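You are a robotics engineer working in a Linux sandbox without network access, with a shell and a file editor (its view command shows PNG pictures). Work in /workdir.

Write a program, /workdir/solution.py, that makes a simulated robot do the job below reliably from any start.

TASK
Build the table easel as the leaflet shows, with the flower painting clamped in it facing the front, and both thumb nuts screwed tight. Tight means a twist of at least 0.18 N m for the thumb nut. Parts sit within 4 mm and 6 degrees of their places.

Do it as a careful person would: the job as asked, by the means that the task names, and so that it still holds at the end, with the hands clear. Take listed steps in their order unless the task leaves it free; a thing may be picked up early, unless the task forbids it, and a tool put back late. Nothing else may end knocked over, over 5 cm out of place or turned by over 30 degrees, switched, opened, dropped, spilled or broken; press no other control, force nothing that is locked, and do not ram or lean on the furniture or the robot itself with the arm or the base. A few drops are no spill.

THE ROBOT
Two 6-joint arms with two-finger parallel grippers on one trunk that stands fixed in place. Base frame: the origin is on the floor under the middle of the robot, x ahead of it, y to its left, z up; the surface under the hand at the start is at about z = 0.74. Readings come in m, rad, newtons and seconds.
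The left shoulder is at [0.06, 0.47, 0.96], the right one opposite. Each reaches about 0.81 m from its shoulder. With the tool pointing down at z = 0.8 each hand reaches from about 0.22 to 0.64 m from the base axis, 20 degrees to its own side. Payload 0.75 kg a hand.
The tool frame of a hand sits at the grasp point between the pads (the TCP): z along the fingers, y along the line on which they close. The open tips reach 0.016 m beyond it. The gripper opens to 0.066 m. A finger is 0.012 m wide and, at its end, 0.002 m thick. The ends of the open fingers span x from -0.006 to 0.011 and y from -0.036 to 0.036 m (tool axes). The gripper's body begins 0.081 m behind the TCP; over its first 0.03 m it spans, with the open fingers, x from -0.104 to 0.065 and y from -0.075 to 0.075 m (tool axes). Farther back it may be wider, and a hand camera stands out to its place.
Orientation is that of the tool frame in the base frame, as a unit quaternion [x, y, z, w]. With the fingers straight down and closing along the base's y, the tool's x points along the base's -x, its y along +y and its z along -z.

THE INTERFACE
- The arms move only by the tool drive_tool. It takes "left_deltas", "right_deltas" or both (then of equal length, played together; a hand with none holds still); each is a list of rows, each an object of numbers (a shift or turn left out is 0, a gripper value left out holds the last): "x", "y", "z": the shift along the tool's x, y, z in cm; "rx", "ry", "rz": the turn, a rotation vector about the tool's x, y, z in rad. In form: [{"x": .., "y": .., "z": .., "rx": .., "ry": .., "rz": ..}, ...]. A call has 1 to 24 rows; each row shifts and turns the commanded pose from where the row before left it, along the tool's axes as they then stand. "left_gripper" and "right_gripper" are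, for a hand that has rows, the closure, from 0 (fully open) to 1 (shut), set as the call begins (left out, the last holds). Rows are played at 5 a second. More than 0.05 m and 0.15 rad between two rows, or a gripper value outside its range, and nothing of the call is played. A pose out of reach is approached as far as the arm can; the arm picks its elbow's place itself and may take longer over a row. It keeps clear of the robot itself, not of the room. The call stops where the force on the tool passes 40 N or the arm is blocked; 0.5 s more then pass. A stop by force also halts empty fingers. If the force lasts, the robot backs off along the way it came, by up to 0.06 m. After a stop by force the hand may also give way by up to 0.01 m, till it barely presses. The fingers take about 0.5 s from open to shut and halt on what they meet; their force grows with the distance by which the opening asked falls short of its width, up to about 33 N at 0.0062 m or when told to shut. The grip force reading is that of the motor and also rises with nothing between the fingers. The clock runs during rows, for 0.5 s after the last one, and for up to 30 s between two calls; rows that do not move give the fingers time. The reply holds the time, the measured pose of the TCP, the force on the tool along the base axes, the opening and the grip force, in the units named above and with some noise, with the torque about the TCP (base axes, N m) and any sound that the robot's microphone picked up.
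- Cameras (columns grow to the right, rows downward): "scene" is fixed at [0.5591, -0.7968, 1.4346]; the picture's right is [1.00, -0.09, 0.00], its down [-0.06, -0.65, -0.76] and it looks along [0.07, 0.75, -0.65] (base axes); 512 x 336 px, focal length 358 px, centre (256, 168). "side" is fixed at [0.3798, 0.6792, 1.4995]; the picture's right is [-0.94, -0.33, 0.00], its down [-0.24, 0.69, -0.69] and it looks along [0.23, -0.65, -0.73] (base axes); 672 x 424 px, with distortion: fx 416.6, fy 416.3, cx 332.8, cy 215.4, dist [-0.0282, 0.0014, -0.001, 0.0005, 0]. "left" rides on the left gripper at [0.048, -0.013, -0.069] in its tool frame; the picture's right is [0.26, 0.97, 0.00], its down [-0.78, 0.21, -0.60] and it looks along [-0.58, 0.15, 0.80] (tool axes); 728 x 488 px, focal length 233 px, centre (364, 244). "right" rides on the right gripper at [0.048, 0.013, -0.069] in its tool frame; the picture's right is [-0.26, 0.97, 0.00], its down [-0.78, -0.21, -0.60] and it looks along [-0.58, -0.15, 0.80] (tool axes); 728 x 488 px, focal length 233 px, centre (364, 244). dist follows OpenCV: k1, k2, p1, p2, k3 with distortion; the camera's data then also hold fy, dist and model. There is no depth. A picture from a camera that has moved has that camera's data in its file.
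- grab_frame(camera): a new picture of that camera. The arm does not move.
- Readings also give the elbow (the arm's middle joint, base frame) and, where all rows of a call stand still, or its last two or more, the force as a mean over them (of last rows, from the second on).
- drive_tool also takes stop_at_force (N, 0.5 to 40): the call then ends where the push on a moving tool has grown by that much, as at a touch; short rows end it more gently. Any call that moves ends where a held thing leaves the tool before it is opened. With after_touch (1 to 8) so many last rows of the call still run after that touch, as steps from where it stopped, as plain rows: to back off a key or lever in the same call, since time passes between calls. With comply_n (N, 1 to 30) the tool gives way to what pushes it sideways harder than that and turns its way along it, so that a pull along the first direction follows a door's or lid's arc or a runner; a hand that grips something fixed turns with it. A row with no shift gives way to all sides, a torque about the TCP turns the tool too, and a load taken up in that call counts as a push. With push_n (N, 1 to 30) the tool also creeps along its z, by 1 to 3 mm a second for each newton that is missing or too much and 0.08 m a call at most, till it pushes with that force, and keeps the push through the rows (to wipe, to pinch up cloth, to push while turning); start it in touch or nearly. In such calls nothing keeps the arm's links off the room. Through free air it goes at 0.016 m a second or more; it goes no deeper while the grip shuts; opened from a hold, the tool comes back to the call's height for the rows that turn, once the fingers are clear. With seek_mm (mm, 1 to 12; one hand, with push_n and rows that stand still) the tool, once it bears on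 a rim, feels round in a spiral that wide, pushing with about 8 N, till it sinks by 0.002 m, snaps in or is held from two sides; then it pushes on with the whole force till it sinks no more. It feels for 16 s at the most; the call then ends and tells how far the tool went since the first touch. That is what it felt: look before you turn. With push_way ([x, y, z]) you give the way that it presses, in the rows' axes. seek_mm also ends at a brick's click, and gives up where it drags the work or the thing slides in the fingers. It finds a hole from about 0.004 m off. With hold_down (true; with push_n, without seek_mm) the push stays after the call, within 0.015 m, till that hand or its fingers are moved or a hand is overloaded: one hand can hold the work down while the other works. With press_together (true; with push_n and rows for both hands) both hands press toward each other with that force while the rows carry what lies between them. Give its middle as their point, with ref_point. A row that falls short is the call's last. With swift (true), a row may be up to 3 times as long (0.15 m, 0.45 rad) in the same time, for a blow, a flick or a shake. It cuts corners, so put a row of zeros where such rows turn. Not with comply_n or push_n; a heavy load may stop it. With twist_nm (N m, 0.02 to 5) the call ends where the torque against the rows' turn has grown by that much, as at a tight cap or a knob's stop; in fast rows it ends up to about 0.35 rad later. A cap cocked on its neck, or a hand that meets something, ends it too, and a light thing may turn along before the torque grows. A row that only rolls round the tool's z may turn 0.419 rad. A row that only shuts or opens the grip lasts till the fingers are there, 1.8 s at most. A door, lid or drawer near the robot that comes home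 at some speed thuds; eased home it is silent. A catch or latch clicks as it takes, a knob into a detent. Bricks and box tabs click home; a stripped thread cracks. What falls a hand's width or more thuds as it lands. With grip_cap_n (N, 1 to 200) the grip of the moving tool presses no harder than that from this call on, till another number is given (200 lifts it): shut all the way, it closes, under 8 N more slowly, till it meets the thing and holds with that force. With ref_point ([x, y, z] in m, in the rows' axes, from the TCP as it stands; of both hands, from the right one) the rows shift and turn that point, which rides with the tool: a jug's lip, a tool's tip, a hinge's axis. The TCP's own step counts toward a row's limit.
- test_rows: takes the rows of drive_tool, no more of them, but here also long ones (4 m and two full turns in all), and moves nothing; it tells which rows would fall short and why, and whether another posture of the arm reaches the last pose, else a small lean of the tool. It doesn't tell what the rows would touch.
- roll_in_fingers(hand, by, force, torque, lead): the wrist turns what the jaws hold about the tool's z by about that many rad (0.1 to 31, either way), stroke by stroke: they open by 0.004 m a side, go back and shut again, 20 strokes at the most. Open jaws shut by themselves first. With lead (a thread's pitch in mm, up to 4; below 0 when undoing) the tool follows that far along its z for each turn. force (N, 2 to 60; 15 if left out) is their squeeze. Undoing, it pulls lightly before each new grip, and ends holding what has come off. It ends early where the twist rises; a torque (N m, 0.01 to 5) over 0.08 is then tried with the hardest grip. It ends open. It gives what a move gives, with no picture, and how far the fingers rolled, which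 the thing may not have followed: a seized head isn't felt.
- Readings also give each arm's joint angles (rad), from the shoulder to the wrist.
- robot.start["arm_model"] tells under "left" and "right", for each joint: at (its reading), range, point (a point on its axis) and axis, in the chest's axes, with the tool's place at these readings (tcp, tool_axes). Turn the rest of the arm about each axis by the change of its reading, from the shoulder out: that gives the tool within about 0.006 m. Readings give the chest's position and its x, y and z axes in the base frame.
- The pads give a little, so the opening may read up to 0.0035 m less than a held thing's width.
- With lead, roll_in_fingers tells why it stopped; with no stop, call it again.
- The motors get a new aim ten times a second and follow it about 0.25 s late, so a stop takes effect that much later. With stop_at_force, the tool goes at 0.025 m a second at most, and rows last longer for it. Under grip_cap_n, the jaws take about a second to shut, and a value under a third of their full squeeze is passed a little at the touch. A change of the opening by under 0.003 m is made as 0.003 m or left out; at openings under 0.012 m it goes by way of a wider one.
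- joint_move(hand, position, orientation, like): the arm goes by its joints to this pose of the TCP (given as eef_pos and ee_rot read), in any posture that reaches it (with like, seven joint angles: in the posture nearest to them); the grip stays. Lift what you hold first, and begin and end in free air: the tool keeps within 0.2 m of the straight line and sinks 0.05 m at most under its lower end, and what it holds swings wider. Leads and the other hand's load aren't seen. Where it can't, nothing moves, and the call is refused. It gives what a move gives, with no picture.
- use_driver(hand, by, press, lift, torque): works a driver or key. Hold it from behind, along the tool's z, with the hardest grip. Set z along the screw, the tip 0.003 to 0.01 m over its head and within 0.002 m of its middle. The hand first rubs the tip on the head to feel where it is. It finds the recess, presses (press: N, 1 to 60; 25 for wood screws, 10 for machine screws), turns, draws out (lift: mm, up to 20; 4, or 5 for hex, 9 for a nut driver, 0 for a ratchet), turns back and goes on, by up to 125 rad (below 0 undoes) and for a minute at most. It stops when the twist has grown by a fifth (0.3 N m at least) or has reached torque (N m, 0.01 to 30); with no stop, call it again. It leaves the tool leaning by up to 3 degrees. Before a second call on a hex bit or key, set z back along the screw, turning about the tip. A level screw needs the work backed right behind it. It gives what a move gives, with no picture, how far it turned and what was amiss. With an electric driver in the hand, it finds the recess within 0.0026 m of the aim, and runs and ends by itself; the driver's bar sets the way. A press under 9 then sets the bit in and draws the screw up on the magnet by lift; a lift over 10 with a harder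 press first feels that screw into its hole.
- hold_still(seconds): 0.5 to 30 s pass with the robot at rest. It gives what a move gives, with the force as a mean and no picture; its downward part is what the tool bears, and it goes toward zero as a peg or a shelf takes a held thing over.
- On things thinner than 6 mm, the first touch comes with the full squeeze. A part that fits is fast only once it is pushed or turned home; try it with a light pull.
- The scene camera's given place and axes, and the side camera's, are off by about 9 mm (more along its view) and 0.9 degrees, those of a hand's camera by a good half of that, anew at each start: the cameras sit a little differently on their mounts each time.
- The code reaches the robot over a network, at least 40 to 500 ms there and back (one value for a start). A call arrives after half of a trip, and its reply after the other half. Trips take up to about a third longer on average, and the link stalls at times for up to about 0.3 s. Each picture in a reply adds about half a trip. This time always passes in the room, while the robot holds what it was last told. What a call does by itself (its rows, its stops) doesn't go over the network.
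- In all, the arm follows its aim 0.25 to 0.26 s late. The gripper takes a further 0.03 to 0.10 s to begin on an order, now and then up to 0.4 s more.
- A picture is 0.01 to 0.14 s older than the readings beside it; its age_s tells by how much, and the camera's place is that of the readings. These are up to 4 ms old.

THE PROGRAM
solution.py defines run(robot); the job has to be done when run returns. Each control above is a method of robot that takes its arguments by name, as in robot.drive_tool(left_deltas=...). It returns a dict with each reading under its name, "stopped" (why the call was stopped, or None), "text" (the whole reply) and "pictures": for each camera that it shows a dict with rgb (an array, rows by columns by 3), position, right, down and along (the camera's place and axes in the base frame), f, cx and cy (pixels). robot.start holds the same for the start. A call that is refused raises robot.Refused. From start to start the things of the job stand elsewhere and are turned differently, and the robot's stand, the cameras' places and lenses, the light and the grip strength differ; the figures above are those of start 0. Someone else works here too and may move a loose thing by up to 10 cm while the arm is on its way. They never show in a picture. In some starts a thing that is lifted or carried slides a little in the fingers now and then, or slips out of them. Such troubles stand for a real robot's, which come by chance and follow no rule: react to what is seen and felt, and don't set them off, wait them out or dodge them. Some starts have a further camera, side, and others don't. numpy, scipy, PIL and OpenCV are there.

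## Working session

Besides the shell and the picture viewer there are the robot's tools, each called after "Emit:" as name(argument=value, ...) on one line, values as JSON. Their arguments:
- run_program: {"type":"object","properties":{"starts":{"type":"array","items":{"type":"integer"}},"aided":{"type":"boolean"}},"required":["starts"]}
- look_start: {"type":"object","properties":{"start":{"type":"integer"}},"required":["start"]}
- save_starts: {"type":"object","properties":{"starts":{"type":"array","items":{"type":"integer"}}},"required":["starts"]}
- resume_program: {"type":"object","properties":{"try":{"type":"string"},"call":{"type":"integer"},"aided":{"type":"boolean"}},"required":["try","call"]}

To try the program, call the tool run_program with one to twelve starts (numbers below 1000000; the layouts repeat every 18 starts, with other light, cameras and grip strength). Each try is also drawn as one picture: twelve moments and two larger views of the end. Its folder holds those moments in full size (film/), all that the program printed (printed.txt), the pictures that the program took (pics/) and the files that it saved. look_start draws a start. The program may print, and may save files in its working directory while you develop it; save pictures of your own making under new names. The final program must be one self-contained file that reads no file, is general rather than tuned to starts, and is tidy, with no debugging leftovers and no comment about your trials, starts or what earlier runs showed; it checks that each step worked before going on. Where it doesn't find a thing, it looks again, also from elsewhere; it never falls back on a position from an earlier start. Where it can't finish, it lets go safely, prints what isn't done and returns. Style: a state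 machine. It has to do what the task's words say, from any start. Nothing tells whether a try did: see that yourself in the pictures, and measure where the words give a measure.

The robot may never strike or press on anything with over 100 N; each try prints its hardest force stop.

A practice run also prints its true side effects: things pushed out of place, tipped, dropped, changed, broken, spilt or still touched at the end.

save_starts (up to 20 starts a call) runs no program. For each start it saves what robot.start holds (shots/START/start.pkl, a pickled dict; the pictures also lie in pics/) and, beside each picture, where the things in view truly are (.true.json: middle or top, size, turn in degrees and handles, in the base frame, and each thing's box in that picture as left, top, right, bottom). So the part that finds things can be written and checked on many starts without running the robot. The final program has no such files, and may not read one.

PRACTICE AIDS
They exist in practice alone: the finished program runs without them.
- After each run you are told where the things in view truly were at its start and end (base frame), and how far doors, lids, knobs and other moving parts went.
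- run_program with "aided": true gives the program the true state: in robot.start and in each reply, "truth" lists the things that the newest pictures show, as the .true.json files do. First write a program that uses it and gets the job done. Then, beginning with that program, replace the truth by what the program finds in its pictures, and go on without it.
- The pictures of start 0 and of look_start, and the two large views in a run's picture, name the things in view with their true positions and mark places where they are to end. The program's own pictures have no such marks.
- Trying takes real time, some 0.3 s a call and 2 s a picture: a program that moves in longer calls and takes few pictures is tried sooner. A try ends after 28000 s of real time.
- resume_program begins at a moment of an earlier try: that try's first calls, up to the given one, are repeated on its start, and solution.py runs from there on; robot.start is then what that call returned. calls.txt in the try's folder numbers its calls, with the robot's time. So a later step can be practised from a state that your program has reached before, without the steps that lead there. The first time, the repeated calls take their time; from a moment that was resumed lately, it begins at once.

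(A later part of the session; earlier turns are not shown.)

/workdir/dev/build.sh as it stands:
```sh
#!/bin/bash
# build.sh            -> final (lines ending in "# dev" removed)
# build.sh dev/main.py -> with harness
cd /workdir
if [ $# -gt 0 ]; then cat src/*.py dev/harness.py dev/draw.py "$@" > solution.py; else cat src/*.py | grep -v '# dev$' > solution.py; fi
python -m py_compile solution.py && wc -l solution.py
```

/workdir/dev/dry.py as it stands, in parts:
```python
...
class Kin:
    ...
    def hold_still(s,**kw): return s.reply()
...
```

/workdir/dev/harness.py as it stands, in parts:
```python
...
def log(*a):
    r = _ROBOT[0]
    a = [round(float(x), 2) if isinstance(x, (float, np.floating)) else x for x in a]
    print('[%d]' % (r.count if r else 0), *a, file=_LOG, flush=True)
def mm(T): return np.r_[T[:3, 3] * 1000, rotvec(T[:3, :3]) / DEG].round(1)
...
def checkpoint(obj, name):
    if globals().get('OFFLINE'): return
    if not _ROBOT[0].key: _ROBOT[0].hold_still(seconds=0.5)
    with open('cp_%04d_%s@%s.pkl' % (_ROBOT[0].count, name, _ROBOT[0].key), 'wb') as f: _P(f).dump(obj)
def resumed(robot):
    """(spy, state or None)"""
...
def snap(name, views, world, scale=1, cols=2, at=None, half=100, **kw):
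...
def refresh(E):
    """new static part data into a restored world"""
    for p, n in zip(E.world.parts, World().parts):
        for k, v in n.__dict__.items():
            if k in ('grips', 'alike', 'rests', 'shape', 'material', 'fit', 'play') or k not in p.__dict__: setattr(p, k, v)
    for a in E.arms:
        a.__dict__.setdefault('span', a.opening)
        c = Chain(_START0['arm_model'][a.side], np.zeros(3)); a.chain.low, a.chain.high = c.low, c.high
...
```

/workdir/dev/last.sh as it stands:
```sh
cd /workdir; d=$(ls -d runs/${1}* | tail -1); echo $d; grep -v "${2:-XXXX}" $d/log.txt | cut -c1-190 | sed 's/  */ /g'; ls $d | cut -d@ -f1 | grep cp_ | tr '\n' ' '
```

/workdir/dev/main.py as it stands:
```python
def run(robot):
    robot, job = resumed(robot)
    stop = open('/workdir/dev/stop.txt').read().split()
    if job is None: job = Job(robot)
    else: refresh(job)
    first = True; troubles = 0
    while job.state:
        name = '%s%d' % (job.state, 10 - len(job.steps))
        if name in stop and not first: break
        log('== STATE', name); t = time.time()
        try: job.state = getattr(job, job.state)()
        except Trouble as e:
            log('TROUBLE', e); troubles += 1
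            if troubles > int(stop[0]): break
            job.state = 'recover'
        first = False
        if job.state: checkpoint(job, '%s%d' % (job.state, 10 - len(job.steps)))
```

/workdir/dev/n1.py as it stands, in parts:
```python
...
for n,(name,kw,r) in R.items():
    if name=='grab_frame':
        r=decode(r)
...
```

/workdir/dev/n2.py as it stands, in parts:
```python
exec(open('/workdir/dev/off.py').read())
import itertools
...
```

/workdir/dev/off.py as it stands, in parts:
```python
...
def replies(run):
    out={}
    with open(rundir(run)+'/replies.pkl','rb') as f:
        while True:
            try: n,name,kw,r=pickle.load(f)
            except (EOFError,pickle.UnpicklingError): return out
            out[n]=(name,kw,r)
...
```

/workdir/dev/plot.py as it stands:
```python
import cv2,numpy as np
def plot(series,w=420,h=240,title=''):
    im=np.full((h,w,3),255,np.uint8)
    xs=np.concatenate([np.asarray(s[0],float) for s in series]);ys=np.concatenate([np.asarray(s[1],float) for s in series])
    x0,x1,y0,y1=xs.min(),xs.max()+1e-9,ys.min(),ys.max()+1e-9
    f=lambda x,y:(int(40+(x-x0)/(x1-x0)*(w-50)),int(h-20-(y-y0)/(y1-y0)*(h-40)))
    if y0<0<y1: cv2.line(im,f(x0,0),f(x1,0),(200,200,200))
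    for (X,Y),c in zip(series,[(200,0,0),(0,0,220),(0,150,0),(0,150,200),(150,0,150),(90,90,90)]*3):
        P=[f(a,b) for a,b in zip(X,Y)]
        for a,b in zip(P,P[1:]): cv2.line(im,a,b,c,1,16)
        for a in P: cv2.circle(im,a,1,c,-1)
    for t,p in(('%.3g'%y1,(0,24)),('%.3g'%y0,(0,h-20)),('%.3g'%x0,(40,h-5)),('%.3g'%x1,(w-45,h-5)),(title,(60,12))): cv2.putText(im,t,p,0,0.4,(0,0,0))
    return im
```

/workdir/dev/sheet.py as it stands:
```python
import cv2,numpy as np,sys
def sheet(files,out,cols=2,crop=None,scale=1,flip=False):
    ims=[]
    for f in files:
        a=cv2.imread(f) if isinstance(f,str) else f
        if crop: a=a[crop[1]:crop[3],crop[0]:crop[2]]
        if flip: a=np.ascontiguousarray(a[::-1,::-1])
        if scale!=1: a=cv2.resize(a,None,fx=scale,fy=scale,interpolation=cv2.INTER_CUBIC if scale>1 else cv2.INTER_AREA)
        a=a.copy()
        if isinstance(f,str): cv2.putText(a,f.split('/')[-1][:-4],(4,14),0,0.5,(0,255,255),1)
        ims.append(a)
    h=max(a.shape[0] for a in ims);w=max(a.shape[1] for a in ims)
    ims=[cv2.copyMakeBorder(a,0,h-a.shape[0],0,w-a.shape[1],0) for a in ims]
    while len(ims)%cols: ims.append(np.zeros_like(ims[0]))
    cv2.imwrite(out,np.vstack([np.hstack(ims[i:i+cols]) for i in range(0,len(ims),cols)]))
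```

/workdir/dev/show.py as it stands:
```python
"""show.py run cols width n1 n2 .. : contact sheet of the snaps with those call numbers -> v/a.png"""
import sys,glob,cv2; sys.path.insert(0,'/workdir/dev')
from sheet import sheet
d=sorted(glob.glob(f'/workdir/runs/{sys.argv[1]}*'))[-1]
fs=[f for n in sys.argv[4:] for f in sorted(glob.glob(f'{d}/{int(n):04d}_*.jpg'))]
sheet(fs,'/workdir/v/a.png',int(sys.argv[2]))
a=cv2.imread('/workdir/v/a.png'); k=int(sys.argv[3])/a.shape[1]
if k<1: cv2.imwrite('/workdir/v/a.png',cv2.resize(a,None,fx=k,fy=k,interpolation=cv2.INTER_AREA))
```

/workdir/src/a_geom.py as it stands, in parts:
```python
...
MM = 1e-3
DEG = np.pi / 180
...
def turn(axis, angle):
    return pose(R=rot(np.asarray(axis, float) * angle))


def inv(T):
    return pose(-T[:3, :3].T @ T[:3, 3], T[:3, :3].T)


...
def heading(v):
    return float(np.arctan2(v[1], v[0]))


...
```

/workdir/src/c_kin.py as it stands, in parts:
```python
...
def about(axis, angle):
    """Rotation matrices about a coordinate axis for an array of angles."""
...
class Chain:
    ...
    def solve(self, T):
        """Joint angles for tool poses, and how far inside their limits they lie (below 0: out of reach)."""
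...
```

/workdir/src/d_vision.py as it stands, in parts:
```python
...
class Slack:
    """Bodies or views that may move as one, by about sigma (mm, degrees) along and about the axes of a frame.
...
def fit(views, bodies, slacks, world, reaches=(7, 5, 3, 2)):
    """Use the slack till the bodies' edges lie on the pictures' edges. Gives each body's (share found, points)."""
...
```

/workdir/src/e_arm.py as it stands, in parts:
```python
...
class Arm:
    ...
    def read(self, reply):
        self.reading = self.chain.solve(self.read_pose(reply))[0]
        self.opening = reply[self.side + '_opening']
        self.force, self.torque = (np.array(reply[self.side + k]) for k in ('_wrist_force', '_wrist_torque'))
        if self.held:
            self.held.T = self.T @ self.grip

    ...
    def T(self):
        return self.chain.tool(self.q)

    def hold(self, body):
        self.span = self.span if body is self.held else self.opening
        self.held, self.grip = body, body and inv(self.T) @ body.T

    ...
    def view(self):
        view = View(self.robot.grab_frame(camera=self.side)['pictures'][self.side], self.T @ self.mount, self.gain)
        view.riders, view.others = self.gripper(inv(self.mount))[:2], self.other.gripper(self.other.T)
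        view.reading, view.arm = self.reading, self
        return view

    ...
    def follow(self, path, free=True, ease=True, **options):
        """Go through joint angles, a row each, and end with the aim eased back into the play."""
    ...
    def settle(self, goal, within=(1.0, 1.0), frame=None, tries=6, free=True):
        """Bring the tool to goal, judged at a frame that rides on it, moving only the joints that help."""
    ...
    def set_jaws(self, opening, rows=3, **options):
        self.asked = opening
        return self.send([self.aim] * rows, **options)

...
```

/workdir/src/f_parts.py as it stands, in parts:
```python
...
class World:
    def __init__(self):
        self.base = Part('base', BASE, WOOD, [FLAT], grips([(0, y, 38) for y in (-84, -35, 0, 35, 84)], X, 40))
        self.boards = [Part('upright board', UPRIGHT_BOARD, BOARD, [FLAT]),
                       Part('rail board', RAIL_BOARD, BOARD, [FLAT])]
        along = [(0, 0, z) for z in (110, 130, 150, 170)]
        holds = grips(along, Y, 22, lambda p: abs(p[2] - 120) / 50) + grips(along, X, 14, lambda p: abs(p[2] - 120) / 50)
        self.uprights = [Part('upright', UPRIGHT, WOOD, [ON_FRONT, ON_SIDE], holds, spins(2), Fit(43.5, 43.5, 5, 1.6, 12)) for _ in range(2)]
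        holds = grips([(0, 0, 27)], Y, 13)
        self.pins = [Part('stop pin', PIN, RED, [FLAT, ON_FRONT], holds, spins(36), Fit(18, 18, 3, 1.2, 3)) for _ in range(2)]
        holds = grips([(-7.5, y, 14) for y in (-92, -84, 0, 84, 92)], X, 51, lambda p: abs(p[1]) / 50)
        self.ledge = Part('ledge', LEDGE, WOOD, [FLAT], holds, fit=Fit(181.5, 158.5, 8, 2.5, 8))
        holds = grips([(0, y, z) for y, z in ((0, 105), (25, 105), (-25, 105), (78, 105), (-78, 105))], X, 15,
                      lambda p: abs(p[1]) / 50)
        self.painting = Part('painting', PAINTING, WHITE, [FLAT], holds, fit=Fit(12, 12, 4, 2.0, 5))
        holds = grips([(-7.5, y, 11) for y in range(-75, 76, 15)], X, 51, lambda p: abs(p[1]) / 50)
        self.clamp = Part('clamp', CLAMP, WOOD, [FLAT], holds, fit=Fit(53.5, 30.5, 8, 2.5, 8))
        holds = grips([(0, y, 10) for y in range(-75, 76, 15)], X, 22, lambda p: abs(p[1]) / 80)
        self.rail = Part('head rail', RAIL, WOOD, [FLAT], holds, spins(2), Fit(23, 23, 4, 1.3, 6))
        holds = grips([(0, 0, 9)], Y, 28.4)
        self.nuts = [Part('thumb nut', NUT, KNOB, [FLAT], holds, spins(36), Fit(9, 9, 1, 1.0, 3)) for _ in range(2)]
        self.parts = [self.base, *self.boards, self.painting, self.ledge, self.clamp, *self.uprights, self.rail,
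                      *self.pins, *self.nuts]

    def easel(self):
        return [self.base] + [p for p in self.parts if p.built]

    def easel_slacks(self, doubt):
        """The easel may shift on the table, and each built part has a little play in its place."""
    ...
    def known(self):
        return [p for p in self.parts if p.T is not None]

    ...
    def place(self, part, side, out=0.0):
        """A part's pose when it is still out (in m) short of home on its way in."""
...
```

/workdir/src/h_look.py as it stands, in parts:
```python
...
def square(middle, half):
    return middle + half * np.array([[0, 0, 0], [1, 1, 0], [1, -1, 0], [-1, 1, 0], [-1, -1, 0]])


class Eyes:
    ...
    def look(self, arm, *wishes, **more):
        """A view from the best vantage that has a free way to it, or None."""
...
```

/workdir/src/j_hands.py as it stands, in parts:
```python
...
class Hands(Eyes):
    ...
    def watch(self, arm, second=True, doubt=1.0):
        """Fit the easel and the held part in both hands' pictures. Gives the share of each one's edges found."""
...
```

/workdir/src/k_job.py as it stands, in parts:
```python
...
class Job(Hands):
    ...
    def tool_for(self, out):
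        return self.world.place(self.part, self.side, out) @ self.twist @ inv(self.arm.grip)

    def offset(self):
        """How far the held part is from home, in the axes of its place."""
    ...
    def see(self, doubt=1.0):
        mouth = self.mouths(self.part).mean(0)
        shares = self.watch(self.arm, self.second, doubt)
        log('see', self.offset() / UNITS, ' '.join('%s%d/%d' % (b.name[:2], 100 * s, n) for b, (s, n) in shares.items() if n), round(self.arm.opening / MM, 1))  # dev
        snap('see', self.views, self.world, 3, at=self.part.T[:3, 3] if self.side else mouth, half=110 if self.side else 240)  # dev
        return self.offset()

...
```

```bash
cd /workdir; sed -i 's/holds = grips(\[(0, 0, 9)\], Y, 28.4)/holds = grips([(0, 0, 11)], Y, 28.4)/' src/f_parts.py
cat > dev/e6.py <<'E'
def nut_truth(robot, job):
    t = min((t for t in robot.truth if t['name'] == 'thumb nut'), key=lambda t: -t['centre'][2])
    b = [x for x in robot.truth if x['name'] == 'easel base']
    log('   TRUTH', t['centre'], t['yaw'], t['foot_top_z'], [(x['centre'], x['yaw']) for x in b])
def run(robot):
    robot, job = resumed(robot); refresh(job); W = job.world
    arm, part = job.arm, job.part
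    job.see(2.0); nut_truth(robot, job)
    out = job.offset()[2]
    frame = W.place(part, job.side, out)
    rel = inv(frame) @ job.tool_for(out)
    stops = 0
    for n in range(60):
        frame = W.place(part, job.side, out - 1 * MM)
        tools = np.array([frame @ turn(Z, -x * DEG) @ rel for x in np.linspace(0, 50, 9)[1:]])
        before = arm.torque[2]
        ok = arm.follow(arm.chain.solve(tools)[0], False, ease=False, twist_nm=0.3)
        turned = -heading((inv(frame) @ arm.T @ inv(rel))[:2, 0]) / DEG
        log('stroke', n, turned, (inv(frame) @ arm.T @ inv(rel))[:3, 3] / MM, arm.force, before * 100, arm.torque * 100, arm.opening / MM)
        out = max(out - turned / 360 * MM, 0)
        if not ok: log(robot.last['text'][:300].split('time_s')[0]); stops += 1
        arm.hold(None); arm.set_jaws(40 * MM)
        log('   open', arm.torque * 100)
        if n % 6 == 5 or not ok:
            part.T = frame
            job.watch(arm, True); nut_truth(robot, job)
        if stops == 3: break
        frame = W.place(part, job.side, out)
        tools = np.array([frame @ turn(Z, -x * DEG) @ rel for x in np.linspace(turned, 0, 8)[1:]])
        arm.follow(arm.chain.solve(tools)[0], True)
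        arm.settle(frame @ rel, (1.0, 2), frame, 3)
        arm.set_jaws(0, 5); part.T = frame @ job.twist; arm.hold(part)
        if n == 33: job.out, job.rel = out, rel; checkpoint(job, 'near')
E
dev/build.sh dev/e6.py
```

```text
1804 solution.py
```

Emit:
resume_program(try="030_start2", call=619, aided=true)

```text
start 2: the program ran to its end; ended at 1763 s after 299 calls; force stops 0; side effects: none; picture: runs/032_start2/film.png
truly, at the start (base frame, m): easel upright middle [0.551, -0.224, 0.763], turned 176.0 degrees; stop pin middle [0.433, -0.296, 0.757], turned -103.0 degrees; easel upright middle [0.615, -0.228, 0.763], turned 176.0 degrees; stop pin middle [0.44, -0.35, 0.765], turned 61.0 degrees; easel ledge middle [0.487, 0.348, 0.761], turned -94.0 degrees; flower painting middle [0.682, 0.336, 0.808], turned -94.0 degrees; canvas clamp middle [0.568, 0.343, 0.757], turned -94.0 degrees; head rail middle [0.634, 0.339, 0.755], turned -94.0 degrees; thumb nut middle [0.463, -0.251, 0.756], turned -36.0 degrees; thumb nut middle [0.475, -0.312, 0.756], turned 86.0 degrees; rail board middle [0.578, 0.342, 0.754], turned -94.0 degrees; upright board middle [0.543, -0.223, 0.754], turned -94.0 degrees; easel base middle [0.594, 0.045, 0.765], turned -90.0 degrees
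truly, at the end (base frame, m): easel upright middle [0.547, 0.104, 0.876], turned -66.0 degrees; easel upright middle [0.597, -0.006, 0.876], turned -66.0 degrees; easel ledge middle [0.565, 0.046, 0.832], turned -66.0 degrees; flower painting middle [0.556, 0.045, 0.893], turned -65.0 degrees; canvas clamp middle [0.565, 0.046, 0.956], turned -66.0 degrees; head rail middle [0.571, 0.048, 0.987], turned -66.0 degrees; thumb nut middle [0.463, -0.251, 0.756], turned -36.0 degrees; thumb nut middle [0.596, -0.006, 1.002], turned 36.0 degrees; easel base middle [0.568, 0.047, 0.765], turned -66.0 degrees; violet bottle cap middle [0.731, -0.084, 0.746], turned -21.0 degrees; white bottle cap middle [0.759, -0.019, 0.746], turned 77.0 degrees; upright board middle [0.543, -0.223, 0.754], turned -94.0 degrees; yellow bottle cap middle [0.794, -0.085, 0.746], turned -99.0 degrees; white bottle cap middle [0.823, -0.02, 0.746], turned -132.0 degrees; short frame bar middle [0.809, -0.142, 0.747], turned -1.0 degrees; violet print cap middle [0.759, 0.185, 0.746], turned -90.0 degrees
```

```bash
cd /workdir; dev/last.sh 032 'hold\|open' | awk 'NR<8 || /TRUTH/ || NR>42'; grep -n open runs/032_start2/log.txt | tail -5
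```

```text
runs/032_start2
[619] resumed /workdir/runs/030_start2/cp_0619_on@12065_5510_759_10459_5869_-121_10150.pkl 3
[621] see [-0.4 0.2 6.9 -0.1 -0.8 -0.4] pa91/58 le57/4 cl78/240 up23/68 up21/39 he45/390 th79/80 27.1
[621] TRUTH [0.596, -0.006, 1.008] 53.0 [1.0, 1.017] [([0.568, 0.047, 0.765], -66.0)]
[622] stroke 0 49.77 [ 0.7 -1. 1. ] [-1.5 -2.1 -0.2] -4.0 [-14. 10. 7.] 27.1
[628] stroke 1 50.13 [ 0.9 -0.7 0.8] [-4.9 -5.9 0.4] -4.0 [-3. 0. 9.] 27.8
[635] stroke 2 49.91 [ 1.3 -0.3 2.4] [-4. -4.8 0.8] 0.0 [ 3. 5. 10.] 27.4
[657] TRUTH [0.596, -0.006, 1.008] 118.0 [0.999, 1.016] [([0.568, 0.047, 0.765], -66.0)]
[695] TRUTH [0.596, -0.006, 1.007] -178.0 [0.998, 1.015] [([0.568, 0.047, 0.765], -66.0)]
[734] TRUTH [0.597, -0.005, 1.006] -113.0 [0.997, 1.014] [([0.568, 0.047, 0.765], -66.0)]
[770] TRUTH [0.597, -0.006, 1.005] -45.0 [0.997, 1.014] [([0.568, 0.047, 0.765], -66.0)]
[806] TRUTH [0.597, -0.006, 1.004] 19.0 [0.996, 1.013] [([0.568, 0.047, 0.765], -66.0)]
[830] stroke 33 49.67 [ 0.4 0.4 -0.1] [-3.9 -6.3 0.3] -2.0 [-2. 2. 5.] 27.1
[834] stroke 34 49.77 [0.2 1.8 1.6] [-4.2 -5.6 1. ] 1.0 [7. 2. 6.] 27.6
[840] stroke 35 49.78 [-0.3 0.7 1.5] [-4. -5.3 0. ] 1.0 [ 9. -4. 11.] 27.4
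[843] TRUTH [0.598, -0.006, 1.004] 85.0 [0.995, 1.012] [([0.568, 0.047, 0.765], -66.0)]
[849] stroke 36 49.84 [ 1. -1.2 2. ] [-4.1 -6.4 1. ] 0.0 [-6. 2. 4.] 27.1
[856] stroke 37 50.01 [1.1 0. 1.7] [-3.9 -5.3 -0.3] -7.0 [ -4. -11. 1.] 27.8
[860] stroke 38 49.45 [-0.4 1.2 0.6] [-5. -5.3 -1.2] -4.0 [10. -5. 4.] 27.4
[867] stroke 39 49.76 [-0.8 1. -2.1] [-5.2 -4.3 0.7] 5.0 [13. -2. 12.] 27.1
[871] stroke 40 49.6 [-0.9 0.9 1.3] [-3.1 -5.2 1.1] 0.0 [ 8. -3. 10.] 27.8
[878] stroke 41 49.71 [-0.8 0.1 -0.1] [-5.2 -5.8 -0.1] -1.0 [4. 1. 5.] 27.1
[881] TRUTH [0.598, -0.006, 1.003] 150.0 [0.994, 1.011] [([0.568, 0.047, 0.765], -66.0)]
[887] stroke 42 49.74 [ 0. 1.1 -1.1] [-4. -6.4 -0.4] 2.0 [3. 3. 4.] 27.4
[893] stroke 43 49.63 [-0.5 1.7 0.4] [-4.6 -5.6 -0.5] -2.0 [20. 11. 11.] 27.6
[897] STOP drive_tool stopped in row 4 (right hand): the torque grew by the amount asked; the commanded pose is now the measured one
[897] stroke 44 15.94 [-1.6 1.6 1.7] [-4.6 -4.3 -2.2] 1.0 [ -1. -14. -7.] 27.1
[897] 
[900] TRUTH [0.596, -0.006, 1.002] 38.0 [0.994, 1.011] [([0.568, 0.047, 0.765], -66.0)]
[906] STOP drive_tool stopped in row 3 (right hand): the torque grew by the amount asked; the commanded pose is now the measured one
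[906] stroke 45 14.59 [0. 0.4 0.5] [-2.3 -2.4 -1.8] -1.0 [ 4. -19. -5.] 27.1
[906] 
[909] TRUTH [0.597, -0.006, 1.002] 37.0 [0.994, 1.011] [([0.568, 0.047, 0.765], -66.0)]
[915] STOP drive_tool stopped in row 4 (right hand): the torque grew by the amount asked; the commanded pose is now the measured one
[915] stroke 46 15.46 [-0.3 0.4 2.2] [-2.7 -1.3 -0.1] -1.0 [ 3. -22. -7.] 27.1
[915] 
[918] TRUTH [0.596, -0.006, 1.002] 36.0 [0.994, 1.011] [([0.568, 0.047, 0.765], -66.0)]
cp_0833_near 
96:[888]    open [0. 1. 1.]
98:[894]    open [ 5. -2.  1.]
102:[898]    open [ 6. -6. -3.]
107:[907]    open [ 1.  4. -4.]
112:[916]    open [ 2. -2. -4.]
```

```bash
cd /workdir; cat > dev/e6.py <<'E'
def nut_truth(robot, job, names=('thumb nut', 'easel base')):
    log('   TRUTH', [(t['name'][-5:], t['centre'], t['yaw'], t['tilt']) for t in robot.truth if t['name'] in names and (t['centre'][2] > 0.8 or 'base' in t['name'])])
def pins(robot, job):
    W = job.world; T = W.base.T
    for side in (1, -1):
        p = W.place([p for p in W.pins][0], side)[:3, 3]
        v = job.look(job.left, square(p - T[:3, 0] * 0.02, 0.004), 0.13, -T[:3, 0] + 0.8 * T[:3, 1] + 0.0 * Z, 0.3, but=W.easel())
        if v is None: continue
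        fit([v], W.easel(), W.easel_slacks(1), W.known())
        snap('pins', [v], W, 3, at=p, half=100); nut_truth(robot, job, ('stop pin', 'easel ledge', 'easel upright'))
def run(robot):
    robot, job = resumed(robot); refresh(job); W = job.world
    arm, part = job.arm, job.part
    out, rel = job.out, job.rel
    pins(robot, job)
    for n in range(60):
        frame = W.place(part, job.side, out - 1 * MM)
        tools = np.array([frame @ turn(Z, -x * DEG) @ rel for x in np.linspace(0, 50, 9)[1:]])
        ok = arm.follow(arm.chain.solve(tools)[0], False, ease=False, twist_nm=0.3)
        turned = -heading((inv(frame) @ arm.T @ inv(rel))[:2, 0]) / DEG
        out = max(out - turned / 360 * MM, 0)
        arm.hold(None); arm.set_jaws(40 * MM)
        frame = W.place(part, job.side, out)
        tools = np.array([frame @ turn(Z, -x * DEG) @ rel for x in np.linspace(turned, 0, 8)[1:]])
        arm.follow(arm.chain.solve(tools)[0], True)
        arm.settle(frame @ rel, (1.0, 2), frame, 3)
        arm.set_jaws(0, 5); part.T = frame @ job.twist; arm.hold(part)
        if not ok: break
    checkpoint(job, 'tight'); arm.view(); nut_truth(robot, job)
    for a in range(2, 41, 2):
        arm.follow([arm.chain.solve(frame @ turn(Z, -a * DEG) @ rel)[0]], False, ease=False)
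        log(a, -heading((inv(frame) @ arm.T @ inv(rel))[:2, 0]) / DEG, arm.force, arm.torque * 100)
        if a % 8 == 0: arm.view(); nut_truth(robot, job)
    arm.hold(None); arm.set_jaws(40 * MM); log(arm.torque * 100); arm.view(); nut_truth(robot, job)
    pins(robot, job)
E
dev/build.sh dev/e6.py
```

```text
1806 solution.py
```

Emit:
resume_program(try="032_start2", call=833, aided=true)

```text
start 2: the program ran to its end; ended at 1786 s after 97 calls; force stops 0; side effects: none; picture: runs/033_start2/film.png
truly, at the start (base frame, m): easel upright middle [0.551, -0.224, 0.763], turned 176.0 degrees; stop pin middle [0.433, -0.296, 0.757], turned -103.0 degrees; easel upright middle [0.615, -0.228, 0.763], turned 176.0 degrees; stop pin middle [0.44, -0.35, 0.765], turned 61.0 degrees; easel ledge middle [0.487, 0.348, 0.761], turned -94.0 degrees; flower painting middle [0.682, 0.336, 0.808], turned -94.0 degrees; canvas clamp middle [0.568, 0.343, 0.757], turned -94.0 degrees; head rail middle [0.634, 0.339, 0.755], turned -94.0 degrees; thumb nut middle [0.463, -0.251, 0.756], turned -36.0 degrees; thumb nut middle [0.475, -0.312, 0.756], turned 86.0 degrees; rail board middle [0.578, 0.342, 0.754], turned -94.0 degrees; upright board middle [0.543, -0.223, 0.754], turned -94.0 degrees; easel base middle [0.594, 0.045, 0.765], turned -90.0 degrees
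truly, at the end (base frame, m): easel upright middle [0.548, 0.105, 0.876], turned -67.0 degrees; stop pin middle [0.589, -0.008, 0.815], turned 109.0 degrees; easel upright middle [0.594, -0.006, 0.876], turned -67.0 degrees; easel ledge middle [0.564, 0.047, 0.832], turned -67.0 degrees; flower painting middle [0.554, 0.046, 0.893], turned -67.0 degrees; canvas clamp middle [0.563, 0.046, 0.956], turned -67.0 degrees; head rail middle [0.57, 0.049, 0.987], turned -67.0 degrees; thumb nut middle [0.463, -0.251, 0.756], turned -36.0 degrees; thumb nut middle [0.592, -0.006, 1.002], turned 25.0 degrees; easel base middle [0.567, 0.048, 0.765], turned -67.0 degrees; upright board middle [0.543, -0.223, 0.754], turned -94.0 degrees; violet bottle cap middle [0.731, -0.084, 0.746], turned -21.0 degrees; white bottle cap middle [0.759, -0.019, 0.746], turned 77.0 degrees; yellow bottle cap middle [0.794, -0.085, 0.746], turned -99.0 degrees; white bottle cap middle [0.823, -0.02, 0.746], turned -132.0 degrees; short frame bar middle [0.809, -0.142, 0.747], turned -1.0 degrees
```

```bash
cd /workdir; dev/last.sh 033 'hold\|open'; ls runs/033_start2/*.jpg;  python dev/show.py 033 4 1400 $(ls runs/033_start2/ | grep pins.jpg | cut -c1-4 | sed 's/^0*//')
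```

```text
runs/033_start2
[833] resumed /workdir/runs/032_start2/cp_0833_near@16127_5506_752_10455_5892_-138_10109.pkl 2
[837] TRUTH [('right', [0.547, 0.103, 0.876], -65.0, 0), ('p pin', [0.592, -0.008, 0.815], 112.0, 93), ('right', [0.598, -0.005, 0.875], -66.0, 0), ('p pin', [0.536, 0.098, 0.814], 111.0,
[839] TRUTH [('right', [0.547, 0.103, 0.876], -65.0, 0), ('p pin', [0.592, -0.008, 0.815], 112.0, 92), ('right', [0.598, -0.005, 0.875], -66.0, 0), ('ledge', [0.566, 0.046, 0.833], -65.0,
[892] STOP drive_tool stopped in row 3 (right hand): the torque grew by the amount asked; the commanded pose is now the measured one
[899] TRUTH [('b nut', [0.598, -0.007, 1.002], 37.0, 0), (' base', [0.568, 0.047, 0.765], -66.0, 0)]
[900] 2 2.02 [0.6 0.3 1.1] [-10. -14. 8.]
[901] 4 3.65 [5.2 3.1 1.5] [-4. -2. 28.]
[902] 6 5.61 [6. 4.1 2.5] [ 0. 9. 30.]
[903] 8 7.81 [6. 4.2 1.8] [-2. 11. 21.]
[904] TRUTH [('b nut', [0.597, -0.006, 1.002], 35.0, 0), (' base', [0.568, 0.047, 0.765], -66.0, 0)]
[905] 10 9.99 [5. 2.6 2.7] [ 4. 18. 19.]
[906] 12 12.11 [5.6 3.5 0.9] [ 5. 14. 27.]
[907] 14 13.68 [4.8 3.3 1.6] [-4. 8. 28.]
[908] 16 15.66 [5.7 2.3 1.3] [-1. 9. 36.]
[909] TRUTH [('b nut', [0.598, -0.005, 1.002], 34.0, 0), (' base', [0.568, 0.047, 0.765], -66.0, 0)]
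[910] 18 17.78 [4.2 2.8 1.4] [ 7. 2. 38.]
[911] 20 19.78 [5.3 3.5 0.4] [ 4. 7. 40.]
[912] 22 21.92 [5.5 3.2 0.8] [ 2. 7. 46.]
[913] 24 23.84 [6.4 4.2 0.9] [ 5. 9. 45.]
[914] TRUTH [('b nut', [0.597, -0.006, 1.002], 30.0, 0), (' base', [0.568, 0.047, 0.765], -66.0, 0)]
[915] 26 25.82 [ 2.6 -0.5 0.1] [ 13. -11. 45.]
[916] 28 27.77 [-2.2 -4. 2. ] [13. 3. 46.]
[917] 30 29.64 [-4.5 -5.5 -1.6] [ 8. -3. 51.]
[918] 32 31.57 [-1.6 -2.6 0.4] [-15. -1. 39.]
[919] TRUTH [('b nut', [0.597, -0.005, 1.002], 25.0, 0), (' base', [0.568, 0.048, 0.766], -67.0, 0)]
[920] 34 33.44 [-4.8 -6.9 -0.6] [ 4. 2. 49.]
[921] 36 35.33 [-5.5 -7.3 -1. ] [ 2. -5. 57.]
[922] 38 37.58 [-6. -7.7 -1.2] [ 2. -2. 52.]
[923] 40 39.67 [-5.6 -6.1 -0.7] [ 6. -3. 52.]
[924] TRUTH [('b nut', [0.598, -0.004, 1.003], 23.0, 1), (' base', [0.567, 0.048, 0.766], -67.0, 0)]
[925] [-2. -6. 0.]
[926] TRUTH [('b nut', [0.592, -0.006, 1.002], 25.0, 1), (' base', [0.567, 0.048, 0.765], -67.0, 0)]
[928] TRUTH [('right', [0.548, 0.105, 0.876], -67.0, 1), ('p pin', [0.589, -0.008, 0.815], 109.0, 93), ('right', [0.594, -0.006, 0.876], -67.0, 1), ('p pin', [0.53, 0.097, 0.811], 101.0, 
[930] TRUTH [('right', [0.548, 0.105, 0.876], -67.0, 1), ('p pin', [0.589, -0.008, 0.815], 109.0, 93), ('right', [0.594, -0.006, 0.876], -67.0, 1), ('ledge', [0.564, 0.047, 0.832], -67.0,
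cp_0898_tight runs/033_start2/0837_pins.jpg
runs/033_start2/0839_pins.jpg
runs/033_start2/0928_pins.jpg
runs/033_start2/0930_pins.jpg
```

View /workdir/v/a.png

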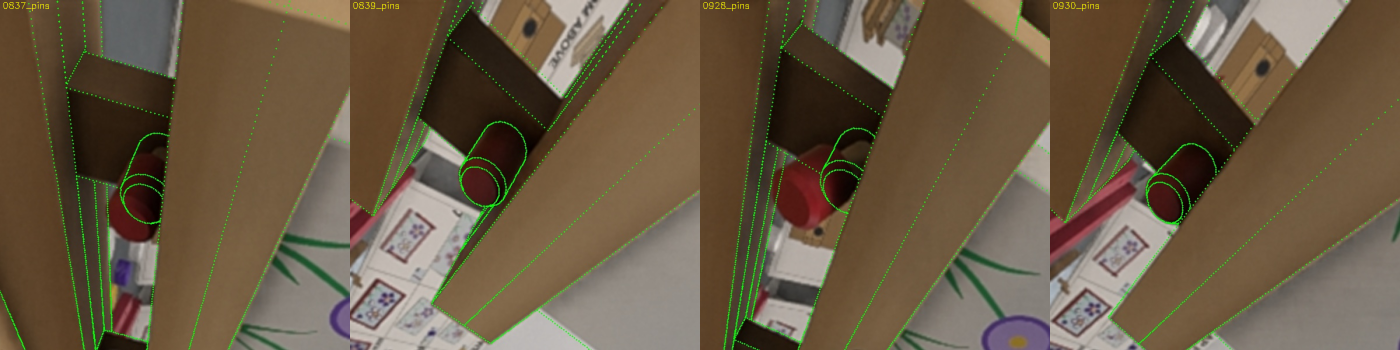

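```bash
cd /workdir; cat > dev/n3.py <<'E'
exec(open('/workdir/dev/off.py').read())
for run in sys.argv[1:]:
    R=replies(run); last=None
    for n,(name,kw,r) in R.items():
        T=r.get('truth')
        if not T or name!='grab_frame': continue
        b=[t for t in T if t['name']=='easel base']
        if not b: continue
        b=b[0]; a=(b['yaw']+90)*DEG
        row=[]
        for t in sorted(T,key=lambda t:-t['centre'][1]):
            if t['name']=='stop pin' and t['centre'][2]>0.8:
                d=(np.array(t['centre'])-b['centre'])*1000@about(2,a)
                row.append('(%.0f %.0f %.0f t%d)'%(d[0]-5,d[1],t['centre'][2]*1000,t['tilt']))
        if row and row!=last: print(run,n,b['yaw'],*row)
        last=row or last
E
python dev/n3.py 027_start2 028_start2 029_start2 031_start2 032_start2 | tail -50; grep -n -A14 "STATE insert[23]" runs/02[78]_start2/log.txt | cut -c1-150 | cut -d- -f3- | head -50
```

```text
runs/027_start2/log.txt:147:[295] == STATE insert2
[296]   in 7.7 [ 0.9  0.3  7.1 -0.2 -0.1  0.1] [-2.3 -3.6  3.3]
[297]   in 4.1 [ 0.7  0.1  3.9  0.   0.  -0.1] [-2.6 -3.8  2.8]
[299] see [ 0.9 -0.3  4.2  0.5  0.1 -0.5] ba80/376 up51/136 up85/82 st24/51 11.5
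[300]   in 1.2 [ 1.1 -0.3  0.4 -0.1 -0.1 -0. ] [-2.6 -4.4  3.4]
[301]   in -1.5 [ 0.9 -0.1 -2.  -0.1 -0.  -0.2] [-3.4 -4.1  2.3]
[303] see [-0.3  1.2 -2.6  0.2  0.3 -0.2] ba85/357 up50/130 up84/76 st29/34 11.5
[306] see [-0.5  1.6 -2.8 -0.1  0.6  0. ] ba85/359 up66/130 up87/75 st29/31 11.5
[307] == STATE release2
[311] see [ 0.1 -0.8  2.5  1.2 -1.   0.1] ba73/400 up72/159 up88/164 st59/81 19.6
[318] == STATE choose3
[318] plan stop pin right 1.5 [ 0.  0. 27.] [-0.2  0.9  0.3  1.   0.2  0.  -0.   0.3 -1. ]
[318] == STATE take3
[321] reach stop pin 0.62 [-0.2 -0.6  1.5] [ 2.2 -0.8  3.8 -0.8 -0.  -0. ]
[324] reach stop pin 0.67 [-0.  -0.2  0. ] [ 0.1 -0.4 -0.3  0.3  0.  -0. ]

runs/027_start2/log.txt:190:[366] == STATE insert3
[367]   in 8.0 [ 1.3  0.9  7.6  0.4 -0.1 -0. ] [-4.3 -3.8  2.3]
[368]   in 4.6 [ 1.4  0.8  4.   0.2 -0.  -0.1] [-2.8 -4.   2. ]
[370] see [ 1.8  1.2  5.4  0.2 -0.5 -0.1] ba79/300 up81/145 up62/167 st67/40 st40/37 11.5
[371]   in 2.4 [ 1.5  1.   1.9 -0.   0.1 -0.2] [-4.2 -4.8  2. ]
[372]   in -1.1 [ 1.3  0.9 -1.2  0.   0.1 -0.2] [-5.9 -6.4  3.1]
[374] see [ 1.7  0.8  1.  -0.7 -0.4 -0.6] ba79/300 up82/147 up65/159 st67/40 st31/32 11.5
[375]   in -1.5 [ 2.1  0.5 -1.8 -0.2 -0.2 -0.2] [-6.3 -6.6  3.8]
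[378] see [ 1.7  0.9  1.3 -1.1 -0.2 -0.2] ba78/314 up85/144 up68/160 st61/39 st32/28 11.5
[379] == STATE release3
[383] see [-0.1  0.6 -0.3 -0.   0.2  0.4] ba83/362 up82/172 up54/244 st64/51 st65/43 19.6

runs/028_start2/log.txt:22:[269] == STATE insert2
[270]   in 11.7 [ 1.  -0.3 12.  -0.  -0.6 -0.1] [-3.3 -2.9  2.3]
[271]   in 9.0 [ 1.   0.   8.8 -0.2 -0.1 -0.3] [-3.1 -4.3  3.3]
[272]   in 5.8 [ 1.1 -0.1  5.8  0.1 -0.2 -0.2] [-3.5 -3.4  2.8]
[274] see [ 0.9  0.2  5.6  0.2  0.  -0.3] ba79/344 up81/148 st52/52 11.5
[275]   in 2.6 [ 0.6  0.4  1.8  0.  -0.2  0.1] [-3.9 -4.2  3.2]
[276]   in -1.2 [ 0.7  1.2 -0.7  0.1 -0.2 -0.1] [-6.6 -6.4  3.3]
[277]   in -3.0 [ 0.4  2.1 -2.2  0.1 -0.1  0. ] [-6.5 -6.2  3.1]
[278] == STATE release2
[282] see [-0.5 -0.1  0.7  0.3 -0.7 -0. ] ba81/400 up77/170 up68/41 st56/97 19.6
[287] == STATE choose3
[287] plan stop pin right 1.5 [ 0.  0. 27.] [ 0.2 -0.9  0.3 -1.  -0.2 -0.   0.  -0.3 -1. ]
[287] == STATE take3
[290] reach stop pin 0.55 [ 0.1 -0.5  1.6] [-0.3 -1.2  2.8 -0.2 -0.6 -0.1]
[293] reach stop pin 0.52 [-0.2 -0.4  0.4] [ 0.6  0.3 -0.3  0.1 -0.3  0.3]

runs/028_start2/log.txt:53:[318] == STATE insert3
[319]   in 10.5 [ 1.2 -0.1 10.  -0.  -0.2  0.1] [-2.7 -3.9  2.6]
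[320]   in 7.0 [ 1.1 -0.1  6.1  0.1 -0.1 -0.1] [-3.2 -4.7  1.8]
[321]   in 3.1 [ 1.1 -0.3  2.7 -0.1 -0.3  0. ] [-3.4 -3.4  3. ]
[323] see [ 1.4  0.1  2.4 -0.1 -1.  -0.1] ba83/400 up74/251 up46/90 st69/108 st30/40 11.5
[324]   in -0.6 [ 0.9  0.7 -1.1  0.2 -0.3 -0.1] [-6.4 -5.4  4.6]
```

```bash
cd /workdir; cat > dev/e6.py <<'E'
def measure(job, tag, v=None):
    W = job.world; v = v or job.left.view()
    pin = [p for p in W.pins if p.side == 1][0]
    slacks = W.easel_slacks(1); k = [s.members for s in slacks].index([pin])
    slacks[k] = Slack([pin], (1, 1, 6, 4, 4, 0.5), pin.T @ inv(pin.twist), W.place(pin, 1) @ pin.twist)
    s = fit([v], W.easel(), slacks, W.known())[pin]
    t = [t for t in job.robot.truth if t['name'] == 'stop pin' and t['centre'][1] > 0.05]
    log(tag, round(s[0], 2), s[1], mm(inv(W.place(pin, 1)) @ pin.T @ inv(pin.twist))[:5], [(x['centre'], x['tilt']) for x in t], job.robot.last['time_s'])
    return v
def run(robot):
    robot, job = resumed(robot); refresh(job); W = job.world
    arm, part = job.arm, job.part
    job.see(2.0)
    out = job.offset()[2]
    frame = W.place(part, job.side, out)
    rel = inv(frame) @ job.tool_for(out)
    T = W.base.T; p = W.place(W.pins[0], 1)[:3, 3]
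    v = job.look(job.left, square(p - T[:3, 0] * 0.025, 0.002), 0.11, -0.4 * T[:3, 0] + T[:3, 1] - 0.0 * Z, 0.25, but=W.easel(), room=10 * MM)
    measure(job, 'first', v); snap('pins', [v], W, 3, at=p, half=100)
    for k in range(3):
        for j in range(3): robot.hold_still(seconds=30)
        measure(job, 'idle')
    for n in range(10):
        frame = W.place(part, job.side, out - 1 * MM)
        tools = np.array([frame @ turn(Z, -x * DEG) @ rel for x in np.linspace(0, 50, 9)[1:]])
        ok = arm.follow(arm.chain.solve(tools)[0], False, ease=False, twist_nm=0.3)
        measure(job, 'turn')
        out = max(out - 50 / 360 * MM, 0)
        arm.hold(None); arm.set_jaws(40 * MM)
        if n < 4: measure(job, 'open')
        frame = W.place(part, job.side, out)
        tools = np.array([frame @ turn(Z, -x * DEG) @ rel for x in np.linspace(50, 0, 8)[1:]])
        arm.follow(arm.chain.solve(tools)[0], True)
        arm.settle(frame @ rel, (1.0, 2), frame, 3)
        arm.set_jaws(0, 5); part.T = frame @ job.twist; arm.hold(part)
        v = measure(job, 'shut')
    snap('pins', [v], W, 3, at=p, half=100)
E
dev/build.sh dev/e6.py
```

```text
1808 solution.py
```

Emit:
resume_program(try="030_start2", call=619, aided=true)

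```text
start 2: the program crashed; ended at 1209 s after 3 calls; force stops 0; side effects: easel knob2 is still touched; picture: runs/034_start2/film.png
truly, at the start (base frame, m): easel upright middle [0.551, -0.224, 0.763], turned 176.0 degrees; stop pin middle [0.433, -0.296, 0.757], turned -103.0 degrees; easel upright middle [0.615, -0.228, 0.763], turned 176.0 degrees; stop pin middle [0.44, -0.35, 0.765], turned 61.0 degrees; easel ledge middle [0.487, 0.348, 0.761], turned -94.0 degrees; flower painting middle [0.682, 0.336, 0.808], turned -94.0 degrees; canvas clamp middle [0.568, 0.343, 0.757], turned -94.0 degrees; head rail middle [0.634, 0.339, 0.755], turned -94.0 degrees; thumb nut middle [0.463, -0.251, 0.756], turned -36.0 degrees; thumb nut middle [0.475, -0.312, 0.756], turned 86.0 degrees; rail board middle [0.578, 0.342, 0.754], turned -94.0 degrees; upright board middle [0.543, -0.223, 0.754], turned -94.0 degrees; easel base middle [0.594, 0.045, 0.765], turned -90.0 degrees
truly, at the end (base frame, m): easel upright middle [0.547, 0.104, 0.876], turned -65.0 degrees; easel upright middle [0.597, -0.005, 0.875], turned -65.0 degrees; easel ledge middle [0.565, 0.046, 0.834], turned -66.0 degrees; flower painting middle [0.556, 0.043, 0.894], turned -65.0 degrees; canvas clamp middle [0.565, 0.046, 0.958], turned -65.0 degrees; head rail middle [0.572, 0.049, 0.987], turned -66.0 degrees; thumb nut middle [0.463, -0.251, 0.756], turned -36.0 degrees; thumb nut middle [0.596, -0.005, 1.008], turned 53.0 degrees; easel base middle [0.568, 0.047, 0.765], turned -66.0 degrees; violet bottle cap middle [0.731, -0.084, 0.746], turned -21.0 degrees; white bottle cap middle [0.759, -0.019, 0.746], turned 77.0 degrees; upright board middle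 [0.543, -0.223, 0.754], turned -94.0 degrees; yellow bottle cap middle [0.794, -0.085, 0.746], turned -99.0 degrees; white bottle cap middle [0.823, -0.02, 0.746], turned -132.0 degrees; short frame bar middle [0.809, -0.142, 0.747], turned -1.0 degrees; violet print cap middle [0.759, 0.185, 0.746], turned -90.0 degrees
Traceback (most recent call last):
  File "solution.py", line 1790, in run
    measure(job, 'first', v); snap('pins', [v], W, 3, at=p, half=100)
                              ~~~~^^^^^^^^^^^^^^^^^^^^^^^^^^^^^^^^^^^
  File "solution.py", line 1735, in snap
    c = np.clip(v.project(at[:3])[0], half, v.size - half); crop = (c[0] - half, c[1] - half, c[0] + half, c[1] + half)
                ^^^^^^^^^
AttributeError: 'NoneType' object has no attribute 'project'
```

```bash
cd /workdir; dev/last.sh 034 'hold'; python dev/show.py 034 4 1200 $(ls runs/034_start2/ | grep pins.jpg | cut -c1-4 | sed 's/^0*//')
```

```text
runs/034_start2
[619] resumed /workdir/runs/030_start2/cp_0619_on@12065_5510_759_10459_5869_-121_10150.pkl 3
[621] see [-0.5 0.2 6.9 -0. -0.9 -0.3] pa93/56 le50/3 cl75/244 up23/69 up19/39 he47/394 th79/79 27.1
[622] first 0.0 0 [ 0. 0.1 0.2 -0. -0.2] [] 1206.5Traceback (most recent call last):
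  File "/workdir/dev/show.py", line 6, in <module>
    sheet(fs,'/workdir/v/a.png',int(sys.argv[2]))
    ~~~~~^^^^^^^^^^^^^^^^^^^^^^^^^^^^^^^^^^^^^^^^
  File "/workdir/dev/sheet.py", line 12, in sheet
    h=max(a.shape[0] for a in ims);w=max(a.shape[1] for a in ims)
ValueError: max() iterable argument is empty
```

View /workdir/v/a.png

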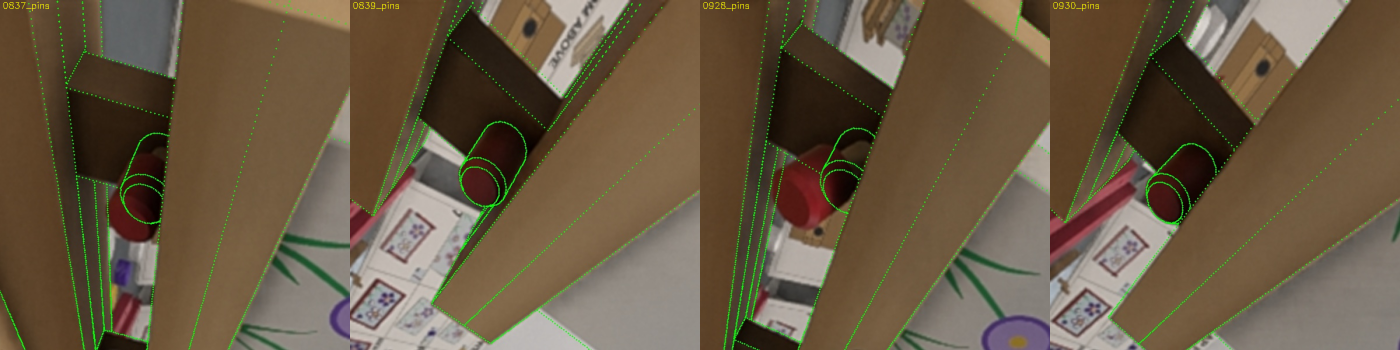

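```bash
cd /workdir; sed -i 's|v = job.look(job.left, square(p - T\[:3, 0\] \* 0.025, 0.002).*|v = job.look(job.left, square(p - T[:3, 0] * 0.02, 0.004), 0.13, -T[:3, 0] + 0.8 * T[:3, 1] - 0.1 * Z, 0.3, but=W.easel())|' dev/e6.py; dev/build.sh dev/e6.py
```

```text
1808 solution.py
```

Emit:
resume_program(try="030_start2", call=619, aided=true)

```text
start 2: the program ran to its end; ended at 1646 s after 109 calls; force stops 0; side effects: easel knob2 is still touched; picture: runs/035_start2/film.png
truly, at the start (base frame, m): easel upright middle [0.551, -0.224, 0.763], turned 176.0 degrees; stop pin middle [0.433, -0.296, 0.757], turned -103.0 degrees; easel upright middle [0.615, -0.228, 0.763], turned 176.0 degrees; stop pin middle [0.44, -0.35, 0.765], turned 61.0 degrees; easel ledge middle [0.487, 0.348, 0.761], turned -94.0 degrees; flower painting middle [0.682, 0.336, 0.808], turned -94.0 degrees; canvas clamp middle [0.568, 0.343, 0.757], turned -94.0 degrees; head rail middle [0.634, 0.339, 0.755], turned -94.0 degrees; thumb nut middle [0.463, -0.251, 0.756], turned -36.0 degrees; thumb nut middle [0.475, -0.312, 0.756], turned 86.0 degrees; rail board middle [0.578, 0.342, 0.754], turned -94.0 degrees; upright board middle [0.543, -0.223, 0.754], turned -94.0 degrees; easel base middle [0.594, 0.045, 0.765], turned -90.0 degrees
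truly, at the end (base frame, m): easel upright middle [0.548, 0.103, 0.876], turned -66.0 degrees; stop pin middle [0.592, -0.009, 0.815], turned 111.0 degrees; easel upright middle [0.598, -0.006, 0.876], turned -66.0 degrees; stop pin middle [0.531, 0.095, 0.811], turned 105.0 degrees; easel ledge middle [0.566, 0.046, 0.832], turned -66.0 degrees; flower painting middle [0.557, 0.045, 0.893], turned -65.0 degrees; canvas clamp middle [0.566, 0.045, 0.956], turned -65.0 degrees; head rail middle [0.573, 0.048, 0.987], turned -65.0 degrees; thumb nut middle [0.463, -0.251, 0.756], turned -36.0 degrees; thumb nut middle [0.599, -0.006, 1.007], turned -79.0 degrees; easel base middle [0.568, 0.047, 0.765], turned -66.0 degrees; upright board middle [0.543, -0.223, 0.754], turned -94.0 degrees; rail board middle [0.578, 0.342, 0.754], turned -92.0 degrees; violet bottle cap middle [0.731, -0.084, 0.746], turned -21.0 degrees; white bottle cap middle [0.759, -0.019, 0.746], turned 77.0 degrees; violet print cap middle [0.759, 0.185, 0.746], turned -90.0 degrees
```

```bash
cd /workdir; dev/last.sh 035 'hold'; python dev/show.py 035 4 900 $(ls runs/035_start2/ | grep pins.jpg | cut -c1-4 | sed 's/^0*//')
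```

```text
runs/035_start2
[619] resumed /workdir/runs/030_start2/cp_0619_on@12065_5510_759_10459_5869_-121_10150.pkl 3
[621] see [-0.4 0.2 6.8 -0.1 -0.8 -0.4] pa91/57 le33/3 cl77/235 up27/69 up19/38 he45/390 th78/79 27.1
[625] first 0.24 55 [ 0.1 -0.4 1.6 -0.1 -1.5] [([0.54, 0.101, 0.814], 93)] 1224.3
[629] idle 0.28 54 [ 0.1 -0.1 2.4 0.4 -1.6] [([0.539, 0.1, 0.814], 94)] 1317.2
[633] idle 0.39 48 [ 0.1 -0.2 3.6 1.4 -2.1] [([0.538, 0.099, 0.814], 94)] 1410.0
[637] idle 0.56 52 [ 0.2 -0.5 7.1 3.2 -4.7] [([0.534, 0.097, 0.813], 97)] 1502.9
[639] turn 0.56 54 [ 0.1 -0.5 7.3 2.7 -5. ] [([0.534, 0.097, 0.813], 98)] 1506.3
[641] open 0.58 52 [ 0.1 -0.5 7.8 2.7 -5.2] [([0.534, 0.097, 0.813], 98)] 1508.4
[647] shut 0.51 50 [ 0.1 -0.4 7.7 2.4 -5.5] [([0.534, 0.097, 0.813], 98)] 1517.9
[649] turn 0.57 53 [ 0.2 -0.4 8. 3.5 -6.5] [([0.533, 0.097, 0.813], 99)] 1521.3
[651] open 0.6 54 [ 0.2 -0.3 8.6 2.6 -6.5] [([0.533, 0.097, 0.813], 99)] 1523.4
[655] shut 0.54 53 [ 0.2 -0.3 8.3 3.1 -6.7] [([0.533, 0.096, 0.813], 99)] 1530.2
[657] turn 0.45 50 [-0.1 -0.3 8.4 3.3 -6.9] [([0.533, 0.096, 0.813], 100)] 1533.6
[659] open 0.45 53 [-0.1 -0.4 9. 3.4 -7.7] [([0.532, 0.096, 0.813], 101)] 1535.7
[665] shut 0.44 52 [-0.1 -0.2 9.6 2.2 -7.6] [([0.532, 0.096, 0.813], 101)] 1545.3
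[667] turn 0.42 54 [-0.1 -0.2 9. 4. -9. ] [([0.532, 0.096, 0.812], 103)] 1548.7
[669] open 0.42 54 [-0.3 -0.6 10.2 3.2 -9.7] [([0.532, 0.096, 0.812], 104)] 1550.6
[675] shut 0.4 54 [-0.3 -0.3 9.9 3.4 -9.5] [([0.532, 0.096, 0.812], 104)] 1560.0
[677] turn 0.46 56 [ -0.4 -0.5 10.7 2.9 -10.8] [([0.531, 0.096, 0.812], 105)] 1563.4
[684] shut 0.46 54 [ -0.4 -0.3 10.9 3.1 -10.1] [([0.531, 0.095, 0.812], 104)] 1574.2
[686] turn 0.44 59 [ -0.4 -0.4 11.2 2.4 -10.6] [([0.531, 0.096, 0.812], 105)] 1577.5
[692] shut 0.41 53 [ -0.5 -0.4 11.1 3.5 -10. ] [([0.531, 0.095, 0.812], 104)] 1587.1
[694] turn 0.46 56 [ -0.3 -0.4 11.2 2.9 -10.8] [([0.531, 0.095, 0.812], 105)] 1590.5
[701] shut 0.41 55 [ -0.4 -0.3 11.5 2.3 -10.8] [([0.531, 0.095, 0.811], 105)] 1601.7
[703] turn 0.44 56 [ -0.5 -0.5 11.6 3.4 -11. ] [([0.531, 0.095, 0.811], 105)] 1605.1
[710] shut 0.42 54 [ -0.4 -0.4 11.2 3.8 -11.8] [([0.531, 0.095, 0.811], 106)] 1616.4
[712] turn 0.43 55 [ -0.5 -0.4 11.9 2.5 -11.6] [([0.531, 0.095, 0.811], 106)] 1620.0
[719] shut 0.48 58 [ -0.5 -0.3 11.8 2.9 -12. ] [([0.53, 0.095, 0.811], 107)] 1631.2
[721] turn 0.45 55 [ -0.6 -0.5 11.6 2.9 -12.2] [([0.531, 0.095, 0.811], 107)] 1634.5
[728] shut 0.43 57 [ -0.7 -0.4 11.6 2.9 -12.2] [([0.531, 0.095, 0.811], 107)] 1645.5
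```

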